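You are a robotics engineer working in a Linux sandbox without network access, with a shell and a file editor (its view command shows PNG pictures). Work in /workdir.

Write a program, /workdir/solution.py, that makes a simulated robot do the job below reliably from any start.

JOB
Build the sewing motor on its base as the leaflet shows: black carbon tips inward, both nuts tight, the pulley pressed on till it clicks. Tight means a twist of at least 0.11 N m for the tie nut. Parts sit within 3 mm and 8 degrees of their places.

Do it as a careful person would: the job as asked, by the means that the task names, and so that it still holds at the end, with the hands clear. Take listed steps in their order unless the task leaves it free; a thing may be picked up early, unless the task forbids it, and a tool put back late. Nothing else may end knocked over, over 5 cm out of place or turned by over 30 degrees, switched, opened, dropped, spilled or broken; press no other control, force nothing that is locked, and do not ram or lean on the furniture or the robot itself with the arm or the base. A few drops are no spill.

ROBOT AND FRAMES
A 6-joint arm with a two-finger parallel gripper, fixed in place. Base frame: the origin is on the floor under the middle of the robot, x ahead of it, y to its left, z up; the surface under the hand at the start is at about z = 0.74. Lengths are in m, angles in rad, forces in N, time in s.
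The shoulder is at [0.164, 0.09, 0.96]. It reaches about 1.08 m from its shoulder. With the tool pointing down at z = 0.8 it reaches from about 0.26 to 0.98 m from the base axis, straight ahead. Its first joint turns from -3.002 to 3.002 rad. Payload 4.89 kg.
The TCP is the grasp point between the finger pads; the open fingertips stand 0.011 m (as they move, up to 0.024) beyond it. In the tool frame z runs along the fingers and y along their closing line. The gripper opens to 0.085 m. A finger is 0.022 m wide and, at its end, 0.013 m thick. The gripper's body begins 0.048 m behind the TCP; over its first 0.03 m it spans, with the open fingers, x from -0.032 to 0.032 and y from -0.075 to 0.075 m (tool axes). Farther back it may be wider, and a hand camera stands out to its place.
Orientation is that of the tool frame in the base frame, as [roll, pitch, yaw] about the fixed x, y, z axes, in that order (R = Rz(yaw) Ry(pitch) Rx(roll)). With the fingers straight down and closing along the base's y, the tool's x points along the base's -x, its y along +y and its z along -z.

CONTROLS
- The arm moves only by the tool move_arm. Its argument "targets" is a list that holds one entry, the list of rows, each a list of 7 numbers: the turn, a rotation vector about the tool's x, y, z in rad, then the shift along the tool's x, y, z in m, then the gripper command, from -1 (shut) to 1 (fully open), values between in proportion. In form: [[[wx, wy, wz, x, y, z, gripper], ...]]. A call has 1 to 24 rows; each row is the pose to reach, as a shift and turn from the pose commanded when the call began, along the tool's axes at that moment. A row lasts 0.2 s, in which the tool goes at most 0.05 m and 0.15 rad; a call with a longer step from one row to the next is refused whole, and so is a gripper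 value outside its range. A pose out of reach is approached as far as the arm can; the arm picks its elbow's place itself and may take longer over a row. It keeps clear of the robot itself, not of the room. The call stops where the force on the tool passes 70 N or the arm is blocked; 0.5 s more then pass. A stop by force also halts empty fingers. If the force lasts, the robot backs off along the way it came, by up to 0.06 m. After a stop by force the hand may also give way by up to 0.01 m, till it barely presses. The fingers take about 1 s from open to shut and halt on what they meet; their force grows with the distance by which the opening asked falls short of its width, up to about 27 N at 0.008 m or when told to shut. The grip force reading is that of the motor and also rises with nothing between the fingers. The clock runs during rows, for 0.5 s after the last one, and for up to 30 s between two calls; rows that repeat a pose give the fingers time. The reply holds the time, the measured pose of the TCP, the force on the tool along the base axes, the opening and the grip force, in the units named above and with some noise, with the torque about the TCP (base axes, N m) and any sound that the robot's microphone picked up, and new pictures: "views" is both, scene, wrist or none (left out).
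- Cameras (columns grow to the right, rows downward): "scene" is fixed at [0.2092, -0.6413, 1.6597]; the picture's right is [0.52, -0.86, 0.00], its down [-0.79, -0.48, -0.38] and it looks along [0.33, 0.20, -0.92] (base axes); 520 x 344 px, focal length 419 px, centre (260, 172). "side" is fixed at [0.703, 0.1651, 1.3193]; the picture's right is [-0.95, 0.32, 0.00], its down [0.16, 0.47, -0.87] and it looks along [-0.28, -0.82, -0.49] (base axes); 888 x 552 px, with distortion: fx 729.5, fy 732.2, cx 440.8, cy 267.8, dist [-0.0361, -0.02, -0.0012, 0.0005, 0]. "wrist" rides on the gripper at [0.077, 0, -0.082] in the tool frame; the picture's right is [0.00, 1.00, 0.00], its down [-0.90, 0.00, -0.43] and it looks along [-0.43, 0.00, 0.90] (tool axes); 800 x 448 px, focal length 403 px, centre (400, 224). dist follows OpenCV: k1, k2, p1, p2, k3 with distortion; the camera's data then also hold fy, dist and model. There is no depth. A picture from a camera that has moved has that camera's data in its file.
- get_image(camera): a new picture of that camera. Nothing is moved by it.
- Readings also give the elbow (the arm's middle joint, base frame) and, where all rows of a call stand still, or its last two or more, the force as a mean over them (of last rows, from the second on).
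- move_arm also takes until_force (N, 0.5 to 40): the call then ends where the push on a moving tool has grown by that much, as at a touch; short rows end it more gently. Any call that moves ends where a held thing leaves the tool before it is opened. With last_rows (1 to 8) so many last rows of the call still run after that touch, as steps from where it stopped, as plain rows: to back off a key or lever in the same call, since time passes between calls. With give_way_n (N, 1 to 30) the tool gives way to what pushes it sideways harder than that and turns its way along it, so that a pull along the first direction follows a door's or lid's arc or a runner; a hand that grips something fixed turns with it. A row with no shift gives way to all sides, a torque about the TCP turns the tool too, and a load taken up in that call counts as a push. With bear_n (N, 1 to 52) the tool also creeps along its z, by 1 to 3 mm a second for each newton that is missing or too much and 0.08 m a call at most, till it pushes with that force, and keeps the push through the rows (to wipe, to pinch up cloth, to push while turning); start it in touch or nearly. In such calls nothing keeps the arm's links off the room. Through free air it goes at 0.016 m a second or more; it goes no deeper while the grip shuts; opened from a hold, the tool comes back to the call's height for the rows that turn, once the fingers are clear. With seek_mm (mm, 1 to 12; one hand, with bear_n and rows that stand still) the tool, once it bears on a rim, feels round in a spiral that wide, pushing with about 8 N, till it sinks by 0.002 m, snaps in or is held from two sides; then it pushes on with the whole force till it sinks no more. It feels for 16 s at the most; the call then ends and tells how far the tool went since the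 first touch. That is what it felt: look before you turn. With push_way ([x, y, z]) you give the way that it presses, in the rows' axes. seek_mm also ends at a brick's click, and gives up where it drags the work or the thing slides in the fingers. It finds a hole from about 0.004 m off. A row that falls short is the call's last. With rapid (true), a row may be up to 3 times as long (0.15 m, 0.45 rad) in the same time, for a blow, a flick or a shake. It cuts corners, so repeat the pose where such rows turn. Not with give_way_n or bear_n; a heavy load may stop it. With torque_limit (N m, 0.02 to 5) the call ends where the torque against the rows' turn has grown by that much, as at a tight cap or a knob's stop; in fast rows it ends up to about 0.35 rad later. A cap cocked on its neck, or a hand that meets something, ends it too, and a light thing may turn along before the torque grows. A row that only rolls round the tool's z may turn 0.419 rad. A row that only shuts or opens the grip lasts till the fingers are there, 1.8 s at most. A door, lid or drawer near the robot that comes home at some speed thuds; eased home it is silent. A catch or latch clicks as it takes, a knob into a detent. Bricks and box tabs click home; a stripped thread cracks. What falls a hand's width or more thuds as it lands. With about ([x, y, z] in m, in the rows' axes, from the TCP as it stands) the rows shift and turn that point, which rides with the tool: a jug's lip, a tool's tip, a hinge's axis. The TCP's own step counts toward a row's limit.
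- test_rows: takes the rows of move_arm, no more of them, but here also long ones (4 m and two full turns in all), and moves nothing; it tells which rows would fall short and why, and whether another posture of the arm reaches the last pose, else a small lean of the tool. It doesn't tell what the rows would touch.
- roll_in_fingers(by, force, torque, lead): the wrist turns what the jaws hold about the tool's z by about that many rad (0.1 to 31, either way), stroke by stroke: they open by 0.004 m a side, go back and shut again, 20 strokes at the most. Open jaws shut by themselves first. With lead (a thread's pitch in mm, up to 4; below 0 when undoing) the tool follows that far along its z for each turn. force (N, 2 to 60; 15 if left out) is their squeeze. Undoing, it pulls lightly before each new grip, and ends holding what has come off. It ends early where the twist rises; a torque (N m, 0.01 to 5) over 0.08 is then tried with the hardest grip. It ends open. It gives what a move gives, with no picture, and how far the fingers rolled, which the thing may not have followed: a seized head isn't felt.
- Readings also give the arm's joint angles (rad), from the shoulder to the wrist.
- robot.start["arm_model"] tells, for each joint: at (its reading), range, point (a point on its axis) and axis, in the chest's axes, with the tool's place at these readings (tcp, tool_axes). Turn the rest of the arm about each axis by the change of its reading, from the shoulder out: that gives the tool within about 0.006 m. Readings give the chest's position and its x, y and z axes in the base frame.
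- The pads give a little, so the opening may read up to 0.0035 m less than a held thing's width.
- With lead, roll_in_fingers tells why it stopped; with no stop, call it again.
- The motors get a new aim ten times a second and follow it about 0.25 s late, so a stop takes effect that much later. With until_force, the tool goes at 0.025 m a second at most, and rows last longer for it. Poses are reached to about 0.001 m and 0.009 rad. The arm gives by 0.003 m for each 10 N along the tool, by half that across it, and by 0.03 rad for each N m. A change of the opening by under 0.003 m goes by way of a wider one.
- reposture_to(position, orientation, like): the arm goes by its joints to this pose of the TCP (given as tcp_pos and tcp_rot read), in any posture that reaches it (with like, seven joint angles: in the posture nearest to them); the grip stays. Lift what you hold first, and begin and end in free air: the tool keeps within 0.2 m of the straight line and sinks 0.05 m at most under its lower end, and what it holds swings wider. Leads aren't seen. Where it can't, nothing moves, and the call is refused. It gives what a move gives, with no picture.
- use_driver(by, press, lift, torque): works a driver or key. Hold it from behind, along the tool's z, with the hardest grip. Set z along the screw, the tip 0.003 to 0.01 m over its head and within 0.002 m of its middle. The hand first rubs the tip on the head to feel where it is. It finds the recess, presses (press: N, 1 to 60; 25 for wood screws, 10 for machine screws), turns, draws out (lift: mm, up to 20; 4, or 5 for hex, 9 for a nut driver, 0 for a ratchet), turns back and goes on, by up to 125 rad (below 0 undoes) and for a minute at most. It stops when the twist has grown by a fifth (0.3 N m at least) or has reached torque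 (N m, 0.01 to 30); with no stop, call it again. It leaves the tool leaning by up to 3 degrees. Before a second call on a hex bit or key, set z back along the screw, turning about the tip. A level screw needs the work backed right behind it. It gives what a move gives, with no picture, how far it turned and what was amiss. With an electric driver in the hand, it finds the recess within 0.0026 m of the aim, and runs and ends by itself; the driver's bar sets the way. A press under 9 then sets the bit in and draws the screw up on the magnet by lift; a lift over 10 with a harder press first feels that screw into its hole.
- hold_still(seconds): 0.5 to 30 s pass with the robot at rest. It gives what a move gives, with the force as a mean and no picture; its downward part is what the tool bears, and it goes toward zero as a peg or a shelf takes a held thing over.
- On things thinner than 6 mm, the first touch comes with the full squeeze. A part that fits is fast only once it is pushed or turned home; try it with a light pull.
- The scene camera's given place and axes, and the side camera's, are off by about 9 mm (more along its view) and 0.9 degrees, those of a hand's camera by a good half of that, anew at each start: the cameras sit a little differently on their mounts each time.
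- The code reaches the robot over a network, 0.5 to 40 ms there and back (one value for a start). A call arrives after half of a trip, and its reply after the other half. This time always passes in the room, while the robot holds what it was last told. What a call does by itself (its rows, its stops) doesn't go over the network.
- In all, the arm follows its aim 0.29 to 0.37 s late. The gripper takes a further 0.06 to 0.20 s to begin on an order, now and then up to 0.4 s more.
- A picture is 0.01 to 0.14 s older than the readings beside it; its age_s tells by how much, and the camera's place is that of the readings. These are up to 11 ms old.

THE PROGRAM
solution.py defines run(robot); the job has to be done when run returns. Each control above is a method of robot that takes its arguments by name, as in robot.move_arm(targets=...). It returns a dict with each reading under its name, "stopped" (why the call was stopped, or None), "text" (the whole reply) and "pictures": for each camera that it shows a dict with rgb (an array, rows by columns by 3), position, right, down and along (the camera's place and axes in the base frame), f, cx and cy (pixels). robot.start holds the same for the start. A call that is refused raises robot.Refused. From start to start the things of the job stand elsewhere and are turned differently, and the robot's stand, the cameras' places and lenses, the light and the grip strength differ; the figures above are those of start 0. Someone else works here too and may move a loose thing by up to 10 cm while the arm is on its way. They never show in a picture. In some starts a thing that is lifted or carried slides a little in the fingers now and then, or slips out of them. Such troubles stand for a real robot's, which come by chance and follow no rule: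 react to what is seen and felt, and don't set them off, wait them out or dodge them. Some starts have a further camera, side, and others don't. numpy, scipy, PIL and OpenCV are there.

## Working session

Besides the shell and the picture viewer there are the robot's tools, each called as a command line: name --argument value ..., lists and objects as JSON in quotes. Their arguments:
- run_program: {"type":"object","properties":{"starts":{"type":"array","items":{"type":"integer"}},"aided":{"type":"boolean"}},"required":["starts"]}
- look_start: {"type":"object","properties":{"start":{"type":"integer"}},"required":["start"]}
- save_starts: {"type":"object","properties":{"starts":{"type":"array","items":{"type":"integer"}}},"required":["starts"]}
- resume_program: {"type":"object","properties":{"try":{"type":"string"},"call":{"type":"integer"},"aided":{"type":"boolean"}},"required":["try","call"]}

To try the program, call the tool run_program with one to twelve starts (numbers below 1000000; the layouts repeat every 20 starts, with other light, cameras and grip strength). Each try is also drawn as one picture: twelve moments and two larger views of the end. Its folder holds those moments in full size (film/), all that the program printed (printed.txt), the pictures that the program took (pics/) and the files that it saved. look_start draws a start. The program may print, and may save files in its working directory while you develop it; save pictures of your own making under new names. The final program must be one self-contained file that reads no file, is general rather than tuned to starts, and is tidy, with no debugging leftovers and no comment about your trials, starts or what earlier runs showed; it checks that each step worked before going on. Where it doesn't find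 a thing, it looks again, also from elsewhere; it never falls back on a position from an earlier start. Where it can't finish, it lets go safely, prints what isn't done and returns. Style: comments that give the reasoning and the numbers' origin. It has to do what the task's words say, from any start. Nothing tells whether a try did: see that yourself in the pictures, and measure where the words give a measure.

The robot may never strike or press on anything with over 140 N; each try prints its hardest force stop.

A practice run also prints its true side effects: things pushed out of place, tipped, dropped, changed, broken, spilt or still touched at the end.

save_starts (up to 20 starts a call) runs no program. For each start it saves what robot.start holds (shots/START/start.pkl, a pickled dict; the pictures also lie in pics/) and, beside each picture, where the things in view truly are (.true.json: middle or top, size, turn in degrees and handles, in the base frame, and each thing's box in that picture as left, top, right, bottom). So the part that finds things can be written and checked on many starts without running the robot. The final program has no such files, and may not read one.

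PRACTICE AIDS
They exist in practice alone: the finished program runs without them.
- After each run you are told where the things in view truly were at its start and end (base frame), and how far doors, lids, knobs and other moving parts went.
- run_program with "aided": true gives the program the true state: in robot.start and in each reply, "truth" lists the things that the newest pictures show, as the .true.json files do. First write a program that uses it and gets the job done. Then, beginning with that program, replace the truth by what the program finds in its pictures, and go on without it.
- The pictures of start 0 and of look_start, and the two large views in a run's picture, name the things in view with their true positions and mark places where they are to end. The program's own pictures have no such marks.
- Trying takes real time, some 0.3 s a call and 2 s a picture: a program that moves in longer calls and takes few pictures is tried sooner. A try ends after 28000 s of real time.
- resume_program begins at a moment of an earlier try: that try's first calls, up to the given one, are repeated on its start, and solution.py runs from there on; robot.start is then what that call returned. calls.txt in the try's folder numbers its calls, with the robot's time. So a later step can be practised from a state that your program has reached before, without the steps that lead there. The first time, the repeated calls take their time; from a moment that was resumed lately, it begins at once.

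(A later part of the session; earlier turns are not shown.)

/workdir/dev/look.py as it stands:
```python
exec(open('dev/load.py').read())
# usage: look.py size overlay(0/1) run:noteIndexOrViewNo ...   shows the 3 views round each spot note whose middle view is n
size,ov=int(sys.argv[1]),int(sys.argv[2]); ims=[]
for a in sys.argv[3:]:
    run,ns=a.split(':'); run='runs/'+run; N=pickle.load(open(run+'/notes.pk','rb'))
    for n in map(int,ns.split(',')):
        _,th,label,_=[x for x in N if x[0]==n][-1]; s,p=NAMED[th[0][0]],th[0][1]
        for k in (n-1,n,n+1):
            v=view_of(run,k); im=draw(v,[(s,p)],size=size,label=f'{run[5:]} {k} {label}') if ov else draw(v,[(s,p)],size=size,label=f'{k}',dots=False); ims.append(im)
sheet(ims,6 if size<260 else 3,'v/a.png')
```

```bash
cd /workdir && cat > dev/lg.sh <<'EOF'
#!/bin/bash
# usage: lg.sh prefix starts... ; short logs
p=$1; shift
for k in "$@"; do echo "--- $k"; grep -v "survey\| feel \| find \|^  File\|^    [a-z~^]" runs/${p}_start$k/log.txt | sed 's/carbon //; s/motor //; s/field //; s/belt //; s/tie //; s/end cover/cover/; s/  */ /g' | cut -c1-${W:-120}; done
EOF
chmod +x dev/lg.sh; dev/lg.sh 015 1 3 4 17 18; grep -c nudge runs/015_start19/log.txt; grep "OFF\|^in\|insp\|nudge" runs/015_start19/log.txt | cut -c1-90 | head -40
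```

```text
--- 1
Traceback (most recent call last):
AttributeError: 'Job' object has no attribute '_drop'

END 47.6 0 cpu 25
--- 3
LAY pulley 90.0 w 22.1 end swing -48
66 take == pulley at [ 336.51 -640.82 745.26] w 21.9 F 38.9 view 12
 est mid [ 339.57 -613.2 761.85] lean 90
96 spot pulley r20 views 13-15 merit 0.17 mid [ 339.16 -613. 753.26] lean 180
LOW MERIT
LAY pulley 180.0 w 22.1 end swing -48
 measure pulley views [17] sup 0.20 moved [ 0.23 -0.01 -1.71] [ 0. 0.49 -0. ]
112 !! take Mishap: the pulley is not where it was | view 17 hand [ 348.15 -606.79 807.5 ] w 32.6
GAVE UP the pulley is not where it was
Traceback (most recent call last):
AttributeError: 'Job' object has no attribute '_drop'

END 113.5 0 cpu 35
--- 4
Traceback (most recent call last):
AttributeError: 'Job' object has no attribute '_drop'

END 49.5 0 cpu 25
--- 17
LAY shell 90.0 w 56.0 end swing -48
70 take == shell at [ 422.23 -707.7 745.59] w 56.0 F 33.1 view 12
 est mid [ 424.45 -694.7 773.29] lean 90
99 spot shell r20 views 13-15 merit 0.41 mid [ 423.76 -691.67 773.63] lean 90
99 move shell lean 90 -> 0 swing 42 w 55.7 to [80. 64. 39.5]
 measure ring views [16] sup 0.53 moved [-2.58 0.04 0. ] [ 0. 0. -28.04]
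117 take == shell at [ 456.56 -682.74 773.63] w 55.2 F 33.5 view 17
146 spot shell r150 views 18-20 merit 0.51 mid [ 424.31 -692.91 779.59] lean 0
160 spot shell r16 views 21-23 merit 0.49 mid [ 424.15 -693.06 779.59] lean 0
STANDS shell
Traceback (most recent call last):
AttributeError: 'Job' object has no attribute '_drop'

END 159.9 0 cpu 46
--- 18
LAY brush 90.0 w 12.4 end swing 42
66 take == brush at [ 422.69 -505.63 746.01] w 12.4 F 42.0 view 12
 est mid [ 411.59 -523.36 756.27] lean 90
94 spot brush r20 views 13-15 merit 0.61 mid [ 412.14 -521.9 749.81] lean 90
LAY brush 180.0 w 12.4 end swing 35
118 take == brush at [ 402.8 -530.2 749.81] w 12.5 F 41.7 view 17
 est mid [ 399.8 -534.19 764.23] lean 180
148 spot brush r20 views 18-20 merit 0.62 mid [ 399.59 -534.12 758.71] lean 180
148 move brush lean 180 -> 90 swing 42 w 7.6 to [-64. -64. 11.45]
168 take == brush at [ 399.59 -534.12 771.21] w 8.0 F 41.5 view 22
192 spot brush r150 views 23-25 merit 0.54 mid [ 446.1 -513.35 751.96] lean 90
216 spot brush r16 views 26-28 merit 0.51 mid [ 445.97 -513.24 751.96] lean 90
216 move brush lean 90 -> 0 swing 42 w 7.5 to [-64. -80. 18.]
235 take == brush at [ 457.81 -517.22 751.96] w 7.8 F 42.2 view 30
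264 spot brush r150 views 31-33 merit 0.60 mid [ 433.38 -501.64 758.51] lean 0
283 spot brush r16 views 34-36 merit 0.67 mid [ 433.44 -501.61 758.51] lean 0
STANDS brush
Traceback (most recent call last):
AttributeError: 'Job' object has no attribute '_drop'

END 283.4 0 cpu 79
28
OFF (1.2, 0)
74 nudge [ 1.61 -1.21 53.58] le F [-0.4, 0.8, 2.3] M [0.01, -0.09, 0.02]
75 nudge [ 0.72 -0.52 52.18] le F [0.4, 0.3, 3.0] M [0.05, -0.07, 0.02]
77 nudge [ 0.72 -0.52 52.18] le F [-0.6, -0.4, 3.6] M [0.06, -0.08, -0.02]
78 nudge [ 0.05  0.15 48.78] le F [0.4, 0.6, 2.2] M [0.0, 0.04, 0.03]
in True [0.4, 0.6, 2.2] [0.0, 0.04, 0.03]
OFF (0, 1.6)
87 nudge [-0.56  1.54 52.99] le F [-0.7, 1.1, 2.7] M [-0.05, 0.06, -0.04]
89 nudge [-0.37  2.11 52.99] le F [1.4, -1.5, 2.6] M [-0.05, 0.04, 0.04]
90 nudge [ 0.91  1.54 52.48] le F [-0.5, -0.6, 2.2] M [0.07, 0.0, 0.02]
92 nudge [ 0.91  1.54 52.48] le F [0.0, -0.1, 2.2] M [0.07, -0.05, 0.01]
94 nudge [ 0.47  1.28 52.48] le F [-0.1, -0.2, 2.4] M [0.11, -0.02, 0.0]
95 nudge [-0.31  0.7  48.79] le F [2.4, 1.3, -0.3] M [0.01, -0.04, -0.01]
in True [2.4, 1.3, -0.3] [0.01, -0.04, -0.01]
OFF (-1.2, 0)
104 nudge [-2.06  0.16 53.58] le F [-0.2, 0.3, 3.5] M [0.0, 0.11, 0.0]
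106 nudge [-0.77 -0.04 52.38] le F [-0.2, 0.8, 2.3] M [-0.03, 0.09, -0.01]
107 nudge [-0.77 -0.04 52.48] le F [0.6, 0.7, 0.5] M [0.0, 0.06, -0.01]
109 nudge [ 0.15 -0.65 49.08] le F [0.9, 0.1, 3.3] M [0.1, 0.01, -0.03]
in True [0.9, 0.1, 3.3] [0.1, 0.01, -0.03]
OFF (0, -1.6)
118 nudge [-0.03 -0.35 49.17] le F [0.4, 0.6, -1.0] M [0.0, -0.02, 0.03]
in True [0.4, 0.6, -1.0] [0.0, -0.02, 0.03]
OFF (1.2, 1.2)
126 nudge [ 0.84  1.58 52.67] le F [-0.5, 0.2, 2.5] M [0.1, -0.04, -0.02]
128 nudge [ 0.68  1.16 52.67] le F [0.5, 0.1, 0.1] M [0.02, -0.02, 0.0]
129 nudge [ 0.68  1.16 52.67] le F [0.0, -0.6, 3.0] M [0.06, -0.02, -0.02]
131 nudge [-0.91  1.17 52.47] le F [0.1, 0.3, 2.0] M [-0.03, 0.07, -0.03]
133 nudge [-0.57  0.94 52.47] le F [-0.2, 0.5, 1.6] M [0.0, 0.1, -0.02]
134 nudge [ 0.55  0.1  48.77] le F [-0.3, 0.3, 0.7] M [0.02, -0.02, 0.05]
in True [-0.3, 0.3, 0.7] [0.02, -0.02, 0.05]
OFF (-1.5, 1)
143 nudge [-0.97 -0.24 52.48] le F [0.9, 1.0, 2.7] M [-0.09, 0.03, 0.02]
145 nudge [-0.56  0.59 52.38] le F [0.4, -1.5, 2.4] M [-0.07, 0.06, 0.02]
146 nudge [ 0.66  0.63 48.77] le F [-0.1, 0.2, -1.5] M [0.01, -0.04, -0.02]
in True [-0.1, 0.2, -1.5] [0.01, -0.04, -0.02]
OFF (0, 0)
in True [-0.1, 0.0, 0.1] [0.03, -0.02, 0.01]
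OFF (1, -1.2)
163 nudge [ 1.25 -1.11 53.38] le F [-0.5, -0.3, 3.1] M [0.03, -0.02, 0.0]
```

```bash
cd /workdir && echo 'Job._drop=_drop' >> dev/x4.py && python dev/look.py 240 0 015_start3:14 015_start18:14,19,27,35 015_start17:22
```

```text
(no output)
```

View /workdir/v/a.png

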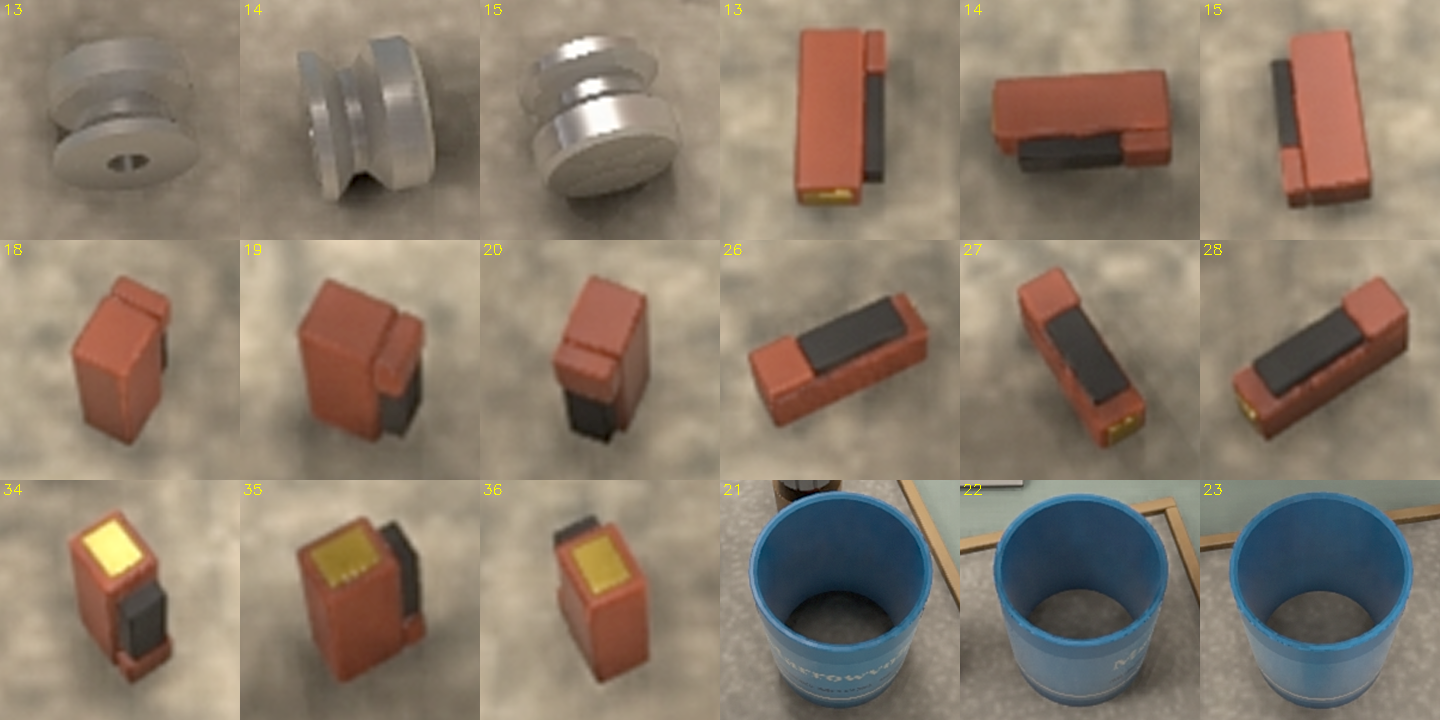

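```bash
cd /workdir; wc -l dev/src/*.py; cat dev/src/10_*.py dev/src/20_*.py
```

```text
   85 dev/src/10_geometry.py
  129 dev/src/20_camera.py
  197 dev/src/30_shapes.py
   80 dev/src/40_fitting.py
  151 dev/src/45_search.py
  158 dev/src/50_arm.py
  229 dev/src/60_bench.py
  156 dev/src/65_grips.py
  277 dev/src/70_job.py
 1462 total
import itertools

import cv2
import numpy as np
from scipy.optimize import least_squares
from scipy.spatial import cKDTree
from scipy.spatial.transform import Rotation

BENCH_Z = 740.0  # the bench top, as the task gives it
FELT = 5.5       # the tray's felt lies this far above the bench
QUARTER = np.pi / 2


# ---------------------------------------------------------------- frames

def frame(xyz=(0, 0, 0), turn=(0, 0, 0)):
    """A 4 x 4 pose from a shift and a rotation vector."""
    pose = np.eye(4)
    pose[:3, :3] = Rotation.from_rotvec(turn).as_matrix()
    pose[:3, 3] = xyz
    return pose


def upright(xyz, yaw=0.0):
    return frame(xyz, (0, 0, yaw))


def inverse(pose):
    return np.linalg.inv(pose)


def carry(pose, points):
    return points @ pose[:3, :3].T + pose[:3, 3]


def shifted(pose, by):
    return frame(by) @ pose


def turn_of(pose):
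    return Rotation.from_matrix(pose[:3, :3]).as_rotvec()


def yaw_of(pose):
    return np.arctan2(pose[1, 0], pose[0, 0])


def lean_of(pose):
    return np.arccos(np.clip(pose[2, 2], -1, 1))


def wrapped(angle, period=2 * np.pi):
    return (angle + period / 2) % period - period / 2


def gap(a, b):
    """The level distance between two poses."""
    return np.linalg.norm(a[:2, 3] - b[:2, 3])


def distance(a, b):
    """How far apart two poses are; a turn counts as its arc at 50 mm."""
    return np.linalg.norm(a[:3, 3] - b[:3, 3]) + 50 * np.linalg.norm(turn_of(inverse(a) @ b))


def between(a, b, share):
    step = inverse(a) @ b
    return a @ frame(share * step[:3, 3], share * turn_of(step))


def hand_down(xyz, heading, swing=0.0):
    """Fingers down with the camera looking along the heading; swing tips the fingers that way."""
    return upright(xyz, heading) @ frame(turn=(0, np.pi - swing, 0))


def heading_of(hand):
    return np.arctan2(-hand[0, 1], hand[1, 1])


def tip_reach(opening):
    """How far the fingertips stand beyond the TCP. They swing on 57 mm links, from the
    task's 11 mm when open to its 24 mm when shut."""
    return 24.25 - 57.15 + np.sqrt(57.15 ** 2 - (opening / 2 - 5.9) ** 2)


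# ---------------------------------------------------------------- the hand camera

CAMERA_IN_HAND = frame((76.9, 0, -81.0), Rotation.from_euler("xyz", (-0.445, 0, QUARTER)).as_rotvec())


class View:
    """A picture with its camera's pose, corrected for the error of the mount."""

    def __init__(self, picture, opening, mount):
        self.rgb = np.asarray(picture["rgb"], np.uint8)
        self.f = np.array([picture["f"], picture.get("fy", picture["f"])], float)
        self.centre = np.array([picture["cx"], picture["cy"]], float) - 0.5
        if picture.get("dist") is not None:
            lens = np.array([[self.f[0], 0, self.centre[0]], [0, self.f[1], self.centre[1]], [0, 0, 1]])
            self.rgb = cv2.undistort(self.rgb, lens, np.asarray(picture["dist"], float))
        axes = np.column_stack([picture["right"], picture["down"], picture["along"]])
        self.given = frame(1000 * np.asarray(picture["position"]), Rotation.from_matrix(axes).as_rotvec())
        self.pose = self.given @ mount
        self.hand, self.opening = self.given @ inverse(CAMERA_IN_HAND), opening
        # The root evens out contrast, so that edges on the black parts count too.
        self.tone = cv2.GaussianBlur((self.rgb.astype(np.float32) / 255) ** 0.7, (0, 0), 0.6)
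        self.balance = np.ones(3)  # gains that take out the colour cast
        self.layers = None  # colour and edge maps, made when a search needs them

    @property
    def eye(self):
        return self.pose[:3, 3]

    def project(self, points, pose=None):
        pose = self.pose if pose is None else pose
        local = (points - pose[:3, 3]) @ pose[:3, :3]
        return local[..., :2] / np.maximum(local[..., 2:], 1.0) * self.f + self.centre

    def holds(self, pixels, margin=3):
        size = np.array(self.rgb.shape[1::-1])
        return np.all((pixels > margin) & (pixels < size - 1 - margin), axis=-1)

    def pad_colour(self):
        """The colour of the fingers' pads, which serve as a grey card."""
        spots = np.array(list(itertools.product((-6, -3, 0, 3, 6), (-self.opening / 2, self.opening / 2), range(-15, 6, 5))))
        return sample(self.rgb, self.project(carry(self.hand, spots))[None])[0].mean(axis=0)

    def hidden_by_hand(self, points):
        """Whether the line of sight to each point runs through a finger or its links."""
        eye = carry(inverse(self.hand), self.eye)
        ray = carry(inverse(self.hand), points) - eye
        tip, half = tip_reach(self.opening), self.opening / 2
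        # A finger is 22 mm wide and 13 thick; the wider links begin 33 mm behind its tip.
        blocks = [((-11.5, half + 0.3, -60), (11.5, half + 15, tip + 0.5)),
                  ((-20, half + 2, -90), (20, 76, tip - 33)),
                  ((-33, -1, -120), (33, 76, -48))]
        hidden = np.zeros(points.shape[:-1], bool)
        for (low, high), side in itertools.product(blocks, ((1, 1, 1), (1, -1, 1))):
            ends = np.stack([(np.multiply(corner, side) - eye) / (ray + 1e-9) for corner in (low, high)])
            enter, leave = ends.min(0).max(-1), ends.max(0).min(-1)
            hidden |= (enter < leave) & (enter < 1) & (leave > 0)
        return hidden

    def on_level(self, pixels, z, pose):
        """Where the rays through these pixels meet the level z."""
        way = np.column_stack([(pixels - self.centre) / self.f, np.ones(len(pixels))]) @ pose[:3, :3].T
        return pose[:3, 3] + way * ((z - pose[2, 3]) / way[:, 2:])


def sample(image, pixels):
    """Bilinear samples at a two-dimensional array of pixels."""
    pixels = pixels.astype(np.float32)
    return cv2.remap(image, pixels[..., 0], pixels[..., 1], cv2.INTER_LINEAR, borderMode=cv2.BORDER_REPLICATE)


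def shared_specks(views):
    """For each two pictures, the pixels of the felt's specks that show in both."""
    sift = cv2.SIFT_create(2500, contrastThreshold=0.008)
    specks = []
    for view in views:
        keys, marks = sift.detectAndCompute(cv2.cvtColor(view.rgb, cv2.COLOR_RGB2GRAY), None)
        # SIFT doubles the picture first, which puts its points a quarter pixel too far on.
        specks.append((np.array([key.pt for key in keys]) - 0.25, marks))
    pairs = []
    for i, j in itertools.combinations(range(len(views)), 2):
        if min(len(specks[i][0]), len(specks[j][0])) < 20:
            continue
        matches = [m for m, second in cv2.BFMatcher().knnMatch(specks[i][1], specks[j][1], k=2)
                   if m.distance < 0.75 * second.distance]
        if len(matches) < 20:
            continue
        here, there = specks[i][0][[m.queryIdx for m in matches]], specks[j][0][[m.trainIdx for m in matches]]
        # The fingers ride with the camera and the floor is far off: keep what lies near the
        # felt's level, and of that the largest set on one plane.
        apart = (views[i].on_level(here, BENCH_Z + FELT, views[i].given)
                 - views[j].on_level(there, BENCH_Z + FELT, views[j].given))
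        near = np.flatnonzero(np.linalg.norm(apart, axis=1) < 35)
        if len(near) < 20:
            continue
        _, flat = cv2.findHomography(here[near], there[near], cv2.RANSAC, 0.8)
        keep = near[flat.ravel() > 0]
        if len(keep) >= 20:
            keep = keep[np.linspace(0, len(keep) - 1, min(len(keep), 80)).astype(int)]
            pairs.append((i, j, here[keep], there[keep]))
    return pairs


def calibrate(views):
    """The error of the camera's mount, from pictures of the felt with the hand turned and tipped.

    A speck falls on the same spot of the felt from every side only if the mount is right.
    Returns the correction, the bench's height and the median miss in pixels."""
    pairs = shared_specks(views)
    if len({k for pair in pairs for k in pair[:2]}) < 5:
        return np.eye(4), BENCH_Z, np.inf

    def misses(x):
        mount, own = frame(x[:3], x[3:6] / 1000), x[7:].reshape(-1, 6)
        poses = [view.given @ mount @ frame(d[:3], d[3:] / 1000) for view, d in zip(views, own)]
        return np.concatenate([
            (views[j].project(views[i].on_level(here, BENCH_Z + FELT + x[6], poses[i]), poses[j]) - there).ravel()
            for i, j, here, there in pairs])

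    def costs(x):
        # A speck may be off by 0.3 pixels and each picture's own pose by 0.12 mm and 0.6 mrad;
        # the task gives 5 mm and 9 mrad for the mount.
        miss = misses(x) / 0.3
        own = x[7:].reshape(-1, 6) / np.repeat([0.12, 0.6], 3)
        return np.concatenate([miss / (1 + (miss / 2) ** 2) ** 0.25, own.ravel(), x[:7] / (5, 5, 5, 9, 9, 9, 2)])

    x = least_squares(costs, np.zeros(7 + 6 * len(views)), max_nfev=30).x
    return frame(x[:3], x[3:6] / 1000), BENCH_Z + x[6], np.median(np.abs(misses(x)))
```

```bash
cd /workdir; cat dev/src/30_*.py dev/src/40_*.py
```

```text
# ---------------------------------------------------------------- the shapes of the things
#
# Each shape has its origin in the middle of its foot. The sizes were measured in calibrated
# close-up pictures. Edges are what a fit looks for, solids tell which of them are hidden, and
# paints are spots of a telling colour.

def circle(radius, z, x=0.0, span=(0, 360)):
    count = max(6, int(radius * np.radians(span[1] - span[0]) / (0.8 + radius / 25)))
    angles = np.radians(span[0] + (np.arange(count) + 0.5) * (span[1] - span[0]) / count)
    cos, sin = np.cos(angles), np.sin(angles)
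    points = np.column_stack([x + radius * cos, radius * sin, np.full(count, z)])
    return points, np.column_stack([-sin, cos, 0 * sin]), np.zeros(count)


def line(start, end, radius=0.0):
    start, way = np.array(start, float), np.subtract(end, start)
    length = np.linalg.norm(way)
    count = max(3, int(length / (0.8 + length / 50)))
    points = start + way * ((np.arange(count) + 1) / (count + 1))[:, None]
    return points, np.tile(way / length, (count, 1)), np.full(count, radius)


def flanks(radius, z0, z1, x=0.0):
    """The outline of an upright cylinder; where it lies depends on the eye."""
    return [line((x, 0, z0), (x, 0, z1), side * radius) for side in (1, -1)]


def rectangle(x0, x1, y0, y1, z):
    corners = [(x0, y0, z), (x1, y0, z), (x1, y1, z), (x0, y1, z)]
    return [line(corners[k - 1], corners[k]) for k in range(4)]


def posts(x0, x1, y0, y1, z0, z1):
    return [line((x, y, z0), (x, y, z1)) for x in (x0, x1) for y in (y0, y1)]


def tube(inner, outer, z0, z1, x=0.0, wedge=None):
    """A solid of revolution, or with wedge only its two sectors that far round the x axis."""
    def inside(p):
        radius = np.hypot(p[..., 0] - x, p[..., 1])
        hit = (radius < outer - 0.25) & (p[..., 2] > z0 + 0.25) & (p[..., 2] < z1 - 0.25)
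        hit &= radius > (inner + 0.25 if inner else -1)
        return hit if wedge is None else hit & (np.abs(p[..., 1]) < np.sin(np.radians(wedge)) * radius)
    return inside


def block(x0, x1, y0, y1, z0, z1):
    low, high = np.array([x0, y0, z0]) + 0.25, np.array([x1, y1, z1]) - 0.25
    return lambda p: np.all((p > low) & (p < high), axis=-1)


class Shape:
    def __init__(self, name, radius, height, edges, solids, paints, period=None):
        self.name, self.radius, self.height = name, radius, height
        self.points, self.tangents, self.bulge = (np.concatenate(column) for column in zip(*edges))
        self.group = np.concatenate([np.full(len(edge[0]), k) for k, edge in enumerate(edges)])
        self.solids, self.paints = solids, paints
        self.period = period  # the turn after which it looks the same; None for a round thing
        # Points all through it, to keep the hand clear of it and to set it on a floor.
        grid = np.mgrid[-radius:radius:3, -radius:radius:3, 1:height:3].reshape(3, -1).T
        walls = [point + bulge * circle(10, 0)[0][::4] / 10 for point, bulge in zip(self.points, self.bulge) if bulge > 0]
        self.body = np.vstack([self.points[self.bulge == 0], *walls, grid[np.any([solid(grid) for solid in solids], axis=0)]])

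    def middle(self, pose):
        return carry(pose, np.array([0, 0, self.height / 2]))

    def set_on(self, floor, pose):
        """The pose raised or lowered till the shape touches the floor."""
        return shifted(pose, (0, 0, floor - carry(pose, np.vstack([self.body, (0, 0, 0), (0, 0, self.height)]))[:, 2].min()))

    def outline(self, pose, eye):
        """Edge points and their directions in the shape's own frame, as seen from the eye."""
        sight = (carry(inverse(pose), eye) - self.points)[:, :2]
        far = np.linalg.norm(sight, axis=1, keepdims=True) + 1e-9
        cos = np.minimum(np.abs(self.bulge)[:, None] / far, 1)
        across = sight[:, ::-1] * (-1, 1) * np.sign(self.bulge)[:, None]
        points = self.points.copy()
        points[:, :2] += np.abs(self.bulge)[:, None] * (sight * cos + across * np.sqrt(1 - cos ** 2)) / far
        return points, self.tangents

    def hides(self, pose, points, eye):
        """Whether the line of sight to each point runs through this shape."""
        points, eye = carry(inverse(pose), points), carry(inverse(pose), eye)
        way = (eye - points) / np.linalg.norm(eye - points, axis=1, keepdims=True)
        # Only the lines that pass near the shape are followed step by step.
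        miss = np.linalg.norm(np.cross(points - (0, 0, self.height / 2), way), axis=1)
        hidden = (miss < np.hypot(self.radius, self.height / 2) + 1) & ((points[:, 2] < self.height) | (way[:, 2] < 0))
        if hidden.any():
            path = points[hidden, None] + way[hidden, None] * np.r_[0.8:6:0.8, 6:130:2][:, None]
            hit = (np.hypot(path[..., 0], path[..., 1]) < self.radius + 1) & (path[..., 2] < self.height + 1)
            near = path[hit]
            hit[hit.copy()] = np.any([solid(near) for solid in self.solids], axis=0)
            hidden[hidden.copy()] = hit.any(axis=1)
        return hidden


ROD_X, ROD_TOP = 38.0, 116.0   # the tie rods stand on the base's x axis
SIDES = (1, -1)

TRAY = Shape(
    "parts tray", 190, 10,
    edges=[*rectangle(-140, 140, -125, 125, 10), *rectangle(-134, 134, -119, 119, 10)],
    solids=[*(block(*sorted((s * 134, s * 140)), -125, 125, 0, 10) for s in SIDES),
            *(block(-140, 140, *sorted((s * 119, s * 125)), 0, 10) for s in SIDES)],
    paints=[("wood", side) for side in rectangle(-137, 137, -122, 122, 10.1)],
    period=np.pi)

BASE = Shape(
    "motor base", 76, ROD_TOP,
    edges=[*rectangle(-62, 62, -44, 44, 13.9), circle(8, 26.4), circle(3.7, 23.4),
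           circle(27.9, 15.5), circle(27.9, 28.9),
           *(edge for s in SIDES for edge in (
               *rectangle(-8.35, 8.35, s * 28.65, s * 39.2, 22.2),
               *rectangle(4.5, 7.5, s * 8.1, s * 21.8, 28.15), *rectangle(-7.5, -4.5, s * 8.1, s * 21.8, 28.15),
               *flanks(2.35, 26, 113, s * ROD_X)))],
    solids=[block(-62, 62, -44, 44, 2, 13.9), tube(0, 27.9, 13, 20), tube(22.5, 27.9, 19, 28.9),
            tube(22.5, 25, 27, 32.6), tube(16.5, 25, 19, 48, wedge=33), tube(22.5, 25, 47, 53, wedge=33),
            tube(3.8, 8, 19, 26.4), block(-44.5, -27, -7, 7, 13, 23), block(27, 44.5, -7, 7, 13, 23),
            *(block(x, x + 3, y, y + 13.7, 19, 28.15) for x in (-7.5, 4.5) for y in (-21.8, 8.1)),
            *(tube(0, 2.35, 22, ROD_TOP, s * ROD_X) for s in SIDES)],
    paints=[("brass", circle(6.5, 26.5)), ("black", circle(24, 32.7)),
            *(("grey", circle(48, 14, span=(at - 12, at + 12))) for at in (35, 145, 215, 325))],
    period=np.pi)

BRUSH = Shape(   # the carbon tip faces -y; the red holder has a foot under it
    "carbon brush", 9, 25,
    edges=[*rectangle(-3.77, 3.77, -3.15, 5.95, 24.55), *rectangle(-3.8, 3.8, -6.5, 5.9, 0.5),
           *posts(-3.6, 3.6, -3.15, 5.95, 0, 25), *posts(-3.6, 3.6, -6.3, -6.3, 0, 6)[::2],
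           *rectangle(-2.37, 2.37, -1.5, 4.6, 25.2), *rectangle(-2.8, 2.8, -6.4, -3.4, 21.6)[:3],
           *posts(-2.8, 2.8, -6.4, -6.4, 6.5, 21.6)[::2]],
    solids=[block(-3.6, 3.6, -3.15, 5.9, 0, 24.55), block(-3.6, 3.6, -6.3, 0, 0, 6), block(-2.8, 2.8, -6.4, 0, 5, 21.6)],
    paints=[("brass", line((0, 0, 25.3), (0, 3, 25.3))), ("red", line((-3.9, 1.5, 3), (-3.9, 1.5, 22))),
            ("red", line((3.9, 1.5, 3), (3.9, 1.5, 22))), ("red", line((0, 6.1, 3), (0, 6.1, 22))),
            ("black", line((0, -6.5, 8), (0, -6.5, 20))), ("black", line((-1.5, -5, 21.7), (1.5, -5, 21.7)))],
    period=2 * np.pi)

RING = Shape(   # the two coils lie on the x axis
    "field ring", 22, 30,
    edges=[circle(21.75, 27.5), circle(15.85, 27.2), circle(22, 1), circle(15.85, 0.1), *flanks(21.9, 1, 27)],
    solids=[tube(15.85, 21.8, 0, 27.4)],
    paints=[("copper", circle(19, 29.5, span=(-60, 60))), ("copper", circle(19, 29.5, span=(120, 240))),
            ("grey", circle(19, 28.1, span=(80, 100))), ("grey", circle(19, 28.1, span=(260, 280))),
            ("grey", circle(22.1, 14)), ("grey", circle(18.5, -0.1))],
    period=np.pi)

SHAFT_TOP = 107.0
ARMATURE = Shape(
    "armature", 15, SHAFT_TOP,
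    edges=[*flanks(2.97, 63, 105), circle(2, 106.9), circle(4.76, 61.7), circle(14.45, 53.8), circle(12.67, 54.1),
           circle(13.5, 26.7), *flanks(14.4, 28, 53)],
    solids=[tube(0, 2.97, 0, 106.4), tube(0, 14.4, 28, 53.8), tube(0, 10, 51, 57), tube(0, 4.7, 56, 61.7),
            tube(0, 8, 8, 29)],
    paints=[("copper", circle(9, 58)), ("grey", circle(14.6, 40))])

HOLDER = Shape(   # the wooden cup in which the armature stands on the tray
    "armature holder", 16, 23, edges=[circle(16, 22.5), circle(9, 22.5)], solids=[tube(9, 16, 0, 22.5)], paints=[])

FAN = Shape(
    "motor fan", 20, 13,
    edges=[circle(6.87, 12.5), circle(3.2, 12.9), circle(19.85, 1.6), *flanks(6.9, 2, 12.5)],
    solids=[tube(3.2, 6.87, 0, 12.6), tube(3.2, 19.85, 0, 1.6)],
    paints=[("pale", circle(5.2, 13.1)), ("pale", circle(15, 1.7))])

SHELL = Shape(   # only the label's pale stripe tells its foot from its top
    "motor shell", 28, 68,
    edges=[circle(27.85, 67.6), circle(25.5, 66.9), circle(28, 0.55), circle(25.55, 0.9), *flanks(28.1, 1, 67)],
    solids=[tube(25.55, 27.9, 0, 67.2)],
    paints=[("blue", circle(26.9, 68.1)), ("blue", circle(28.1, 56)), ("blue", circle(25.4, 50)),
            ("blue", circle(28.1, 6)), ("pale", circle(28.1, 16.3))])

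COVER = Shape(   # the two ears lie on the x axis
    "end cover", 46, 21,
    edges=[circle(5.48, 21.05), circle(3.2, 21.15),
           *(edge for s, at in ((1, 0), (-1, 180)) for edge in (
               circle(27.9, 9.55, span=(at + 15, at + 165)), circle(27.9, 4.35, span=(at + 15, at + 165)),
               circle(7.4, 9.45, s * ROD_X, (at - 130, at + 130)), circle(7.4, 4.25, s * ROD_X, (at - 130, at + 130)),
               circle(3.05, 9.85, s * ROD_X)))],
    solids=[tube(3.2, 27.9, 4.3, 9.6), tube(3.2, 9, 9, 21), tube(3.2, 25, 0, 5),
            *(tube(3.05, 7.4, 4.3, 9.5, s * ROD_X) for s in SIDES)],
    paints=[("brass", circle(4.4, 21.2)), ("black", circle(25, 10.1)),
            *(("black", circle(5.3, 10.1, s * ROD_X)) for s in SIDES)],
    period=np.pi)

NUT = Shape(
    "tie nut", 9.2, 17,
    edges=[circle(9.05, 16.3), circle(2.7, 17), circle(9.2, 8.9), circle(7.5, 0.15), circle(2.7, 0),
           *flanks(9.2, 9, 16.3), *flanks(6, 2, 9)],
    solids=[tube(2.7, 9.1, 8.9, 16.5), tube(2.7, 6, 0, 9), tube(2.7, 7.5, 0, 2)],
    paints=[("brass", circle(6, 17.1)), ("brass", circle(9.3, 12)), ("brass", circle(5, -0.1))])

PULLEY = Shape(
    "belt pulley", 11, 16,
    edges=[circle(10.05, 15.9), circle(11, 9.9), circle(11.05, 0.1), circle(3, 0), *flanks(11, 9.9, 15)],
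    solids=[tube(0, 11, 9.9, 15), tube(0, 10.05, 14, 15.9), tube(0, 6, 0, 10), tube(0, 11, 0, 1)],
    paints=[("steel", circle(7, 16.1)), ("steel", circle(3, 16.1)), ("steel", circle(7, -0.1))])


# ---------------------------------------------------------------- fitting shapes to pictures

# How far a fit may stray from its guess: shifts in mm, then turns in rad.
STANDING = (8, 8, 0.001, 1e-5, 1e-5, 0.15)
LOOSE = (5, 5, 5, 0.1, 0.1, 0.15)


def seen(view, points, things):
    """Which points the view shows, past the hand and the given (shape, pose) pairs."""
    shown = view.holds(view.project(points)) & ~view.hidden_by_hand(points)
    for shape, pose in things:
        shown[shown] = ~shape.hides(pose, points[shown], view.eye)
    return shown


def edge_matches(shape, pose, view, others, reach):
    """For each visible edge point, the best edge in the picture within reach (pixels) across it.

    Returns the points, their normals in the picture, where the edges lie along those, and how
    clear they are (0 to 1)."""
    points, tangents = shape.outline(pose, view.eye)
    index = np.flatnonzero(seen(view, carry(pose, points), [(shape, pose), *others]))
    at = view.project(carry(pose, points[index]))
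    along = view.project(carry(pose, points[index] + 0.5 * tangents[index])) - at
    length = np.linalg.norm(along, axis=1)
    # An edge that points at the camera is too short in the picture to tell anything.
    keep = length > 0.3 * 0.5 * view.f[0] / np.linalg.norm(pose[:3, 3] - view.eye)
    index, at, along = index[keep], at[keep], along[keep] / length[keep, None]
    normal = along[:, ::-1] * (1, -1)
    if not len(index):
        return points[index], normal, np.zeros(0), np.zeros(0), index
    steps = np.arange(-np.ceil(reach) - 1, np.ceil(reach) + 1.01, 0.5)
    across = at[:, None] + normal[:, None] * steps[:, None]
    profile = np.mean([sample(view.tone, across + k * along[:, None]) for k in (-1, 0, 1)], axis=0)
    slope = np.linalg.norm(profile[:, 2:] - profile[:, :-2], axis=2)
    left, mid, right = slope[:, :-2], slope[:, 1:-1], slope[:, 2:]
    clear = np.where((mid >= left) & (mid > right), mid ** 2 / (mid ** 2 + 0.04 ** 2), 0)
    offset = steps[2:-2] + 0.25 * (left - right) / np.minimum(left + right - 2 * mid, -1e-6)
    best = np.arange(len(index)), np.argmax(clear * np.sqrt(mid) * np.exp(-(steps[2:-2] / reach) ** 2), axis=1)
    found = np.sum(at * normal, axis=1) + np.clip(offset[best], -reach - 1, reach + 1)
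    return points[index], normal, found, clear[best], index


def fit(shape, guess, views, stray=STANDING, others=(), axes=np.eye(4), reaches=(7, 4, 2, 1.2, 1.2)):
    """Moves the shape till its edges lie on those of the pictures.

    stray is counted along and about the axes of that frame, through the frame's origin if one is
    given. Returns the pose and its support: the share of its visible edges that the pictures show."""
    pivot = axes if axes[:3, 3].any() else frame(guess[:3, 3])
    local = inverse(pivot) @ guess
    stray = np.array(stray, float)

    def posed(x):
        return pivot @ frame(x[:3] * stray[:3], x[3:] * stray[3:]) @ local

    # From close by, the half mm that the shapes and the camera's place are off makes more pixels.
    zoom = max(1, 240 / np.mean([np.linalg.norm(view.eye - shape.middle(guess)) for view in views]))
    x, support = np.zeros(6), 0.0
    for reach in np.maximum(reaches, 1.2 * zoom):
        matches = [edge_matches(shape, posed(x), view, others, reach) for view in views]
        clear = np.concatenate([match[3] for match in matches])
        if len(clear) < 10:
            return guess, 0.0

        def misses(x):
            pose = posed(x)
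            return np.concatenate([np.sum(view.project(carry(pose, points)) * normal, axis=1) - found
                                   for view, (points, normal, found, *_) in zip(views, matches)])

        miss = misses(x)
        slopes = np.column_stack([(misses(x + 0.01 * unit) - miss) / 0.01 for unit in np.eye(6)])
        step = np.zeros(6)
        for scale in reach * np.array([1, 0.7, 0.5, 0.35, 0.35]):
            weights = clear / (1 + ((miss + slopes @ step) / scale) ** 2) ** 2
            step = -np.linalg.solve(slopes.T * weights @ slopes + np.eye(6), slopes.T * weights @ miss + x)
        x = x + step
        support = np.mean(clear * np.exp(-(misses(x) / (0.9 * zoom)) ** 2))
    return posed(x), support
```

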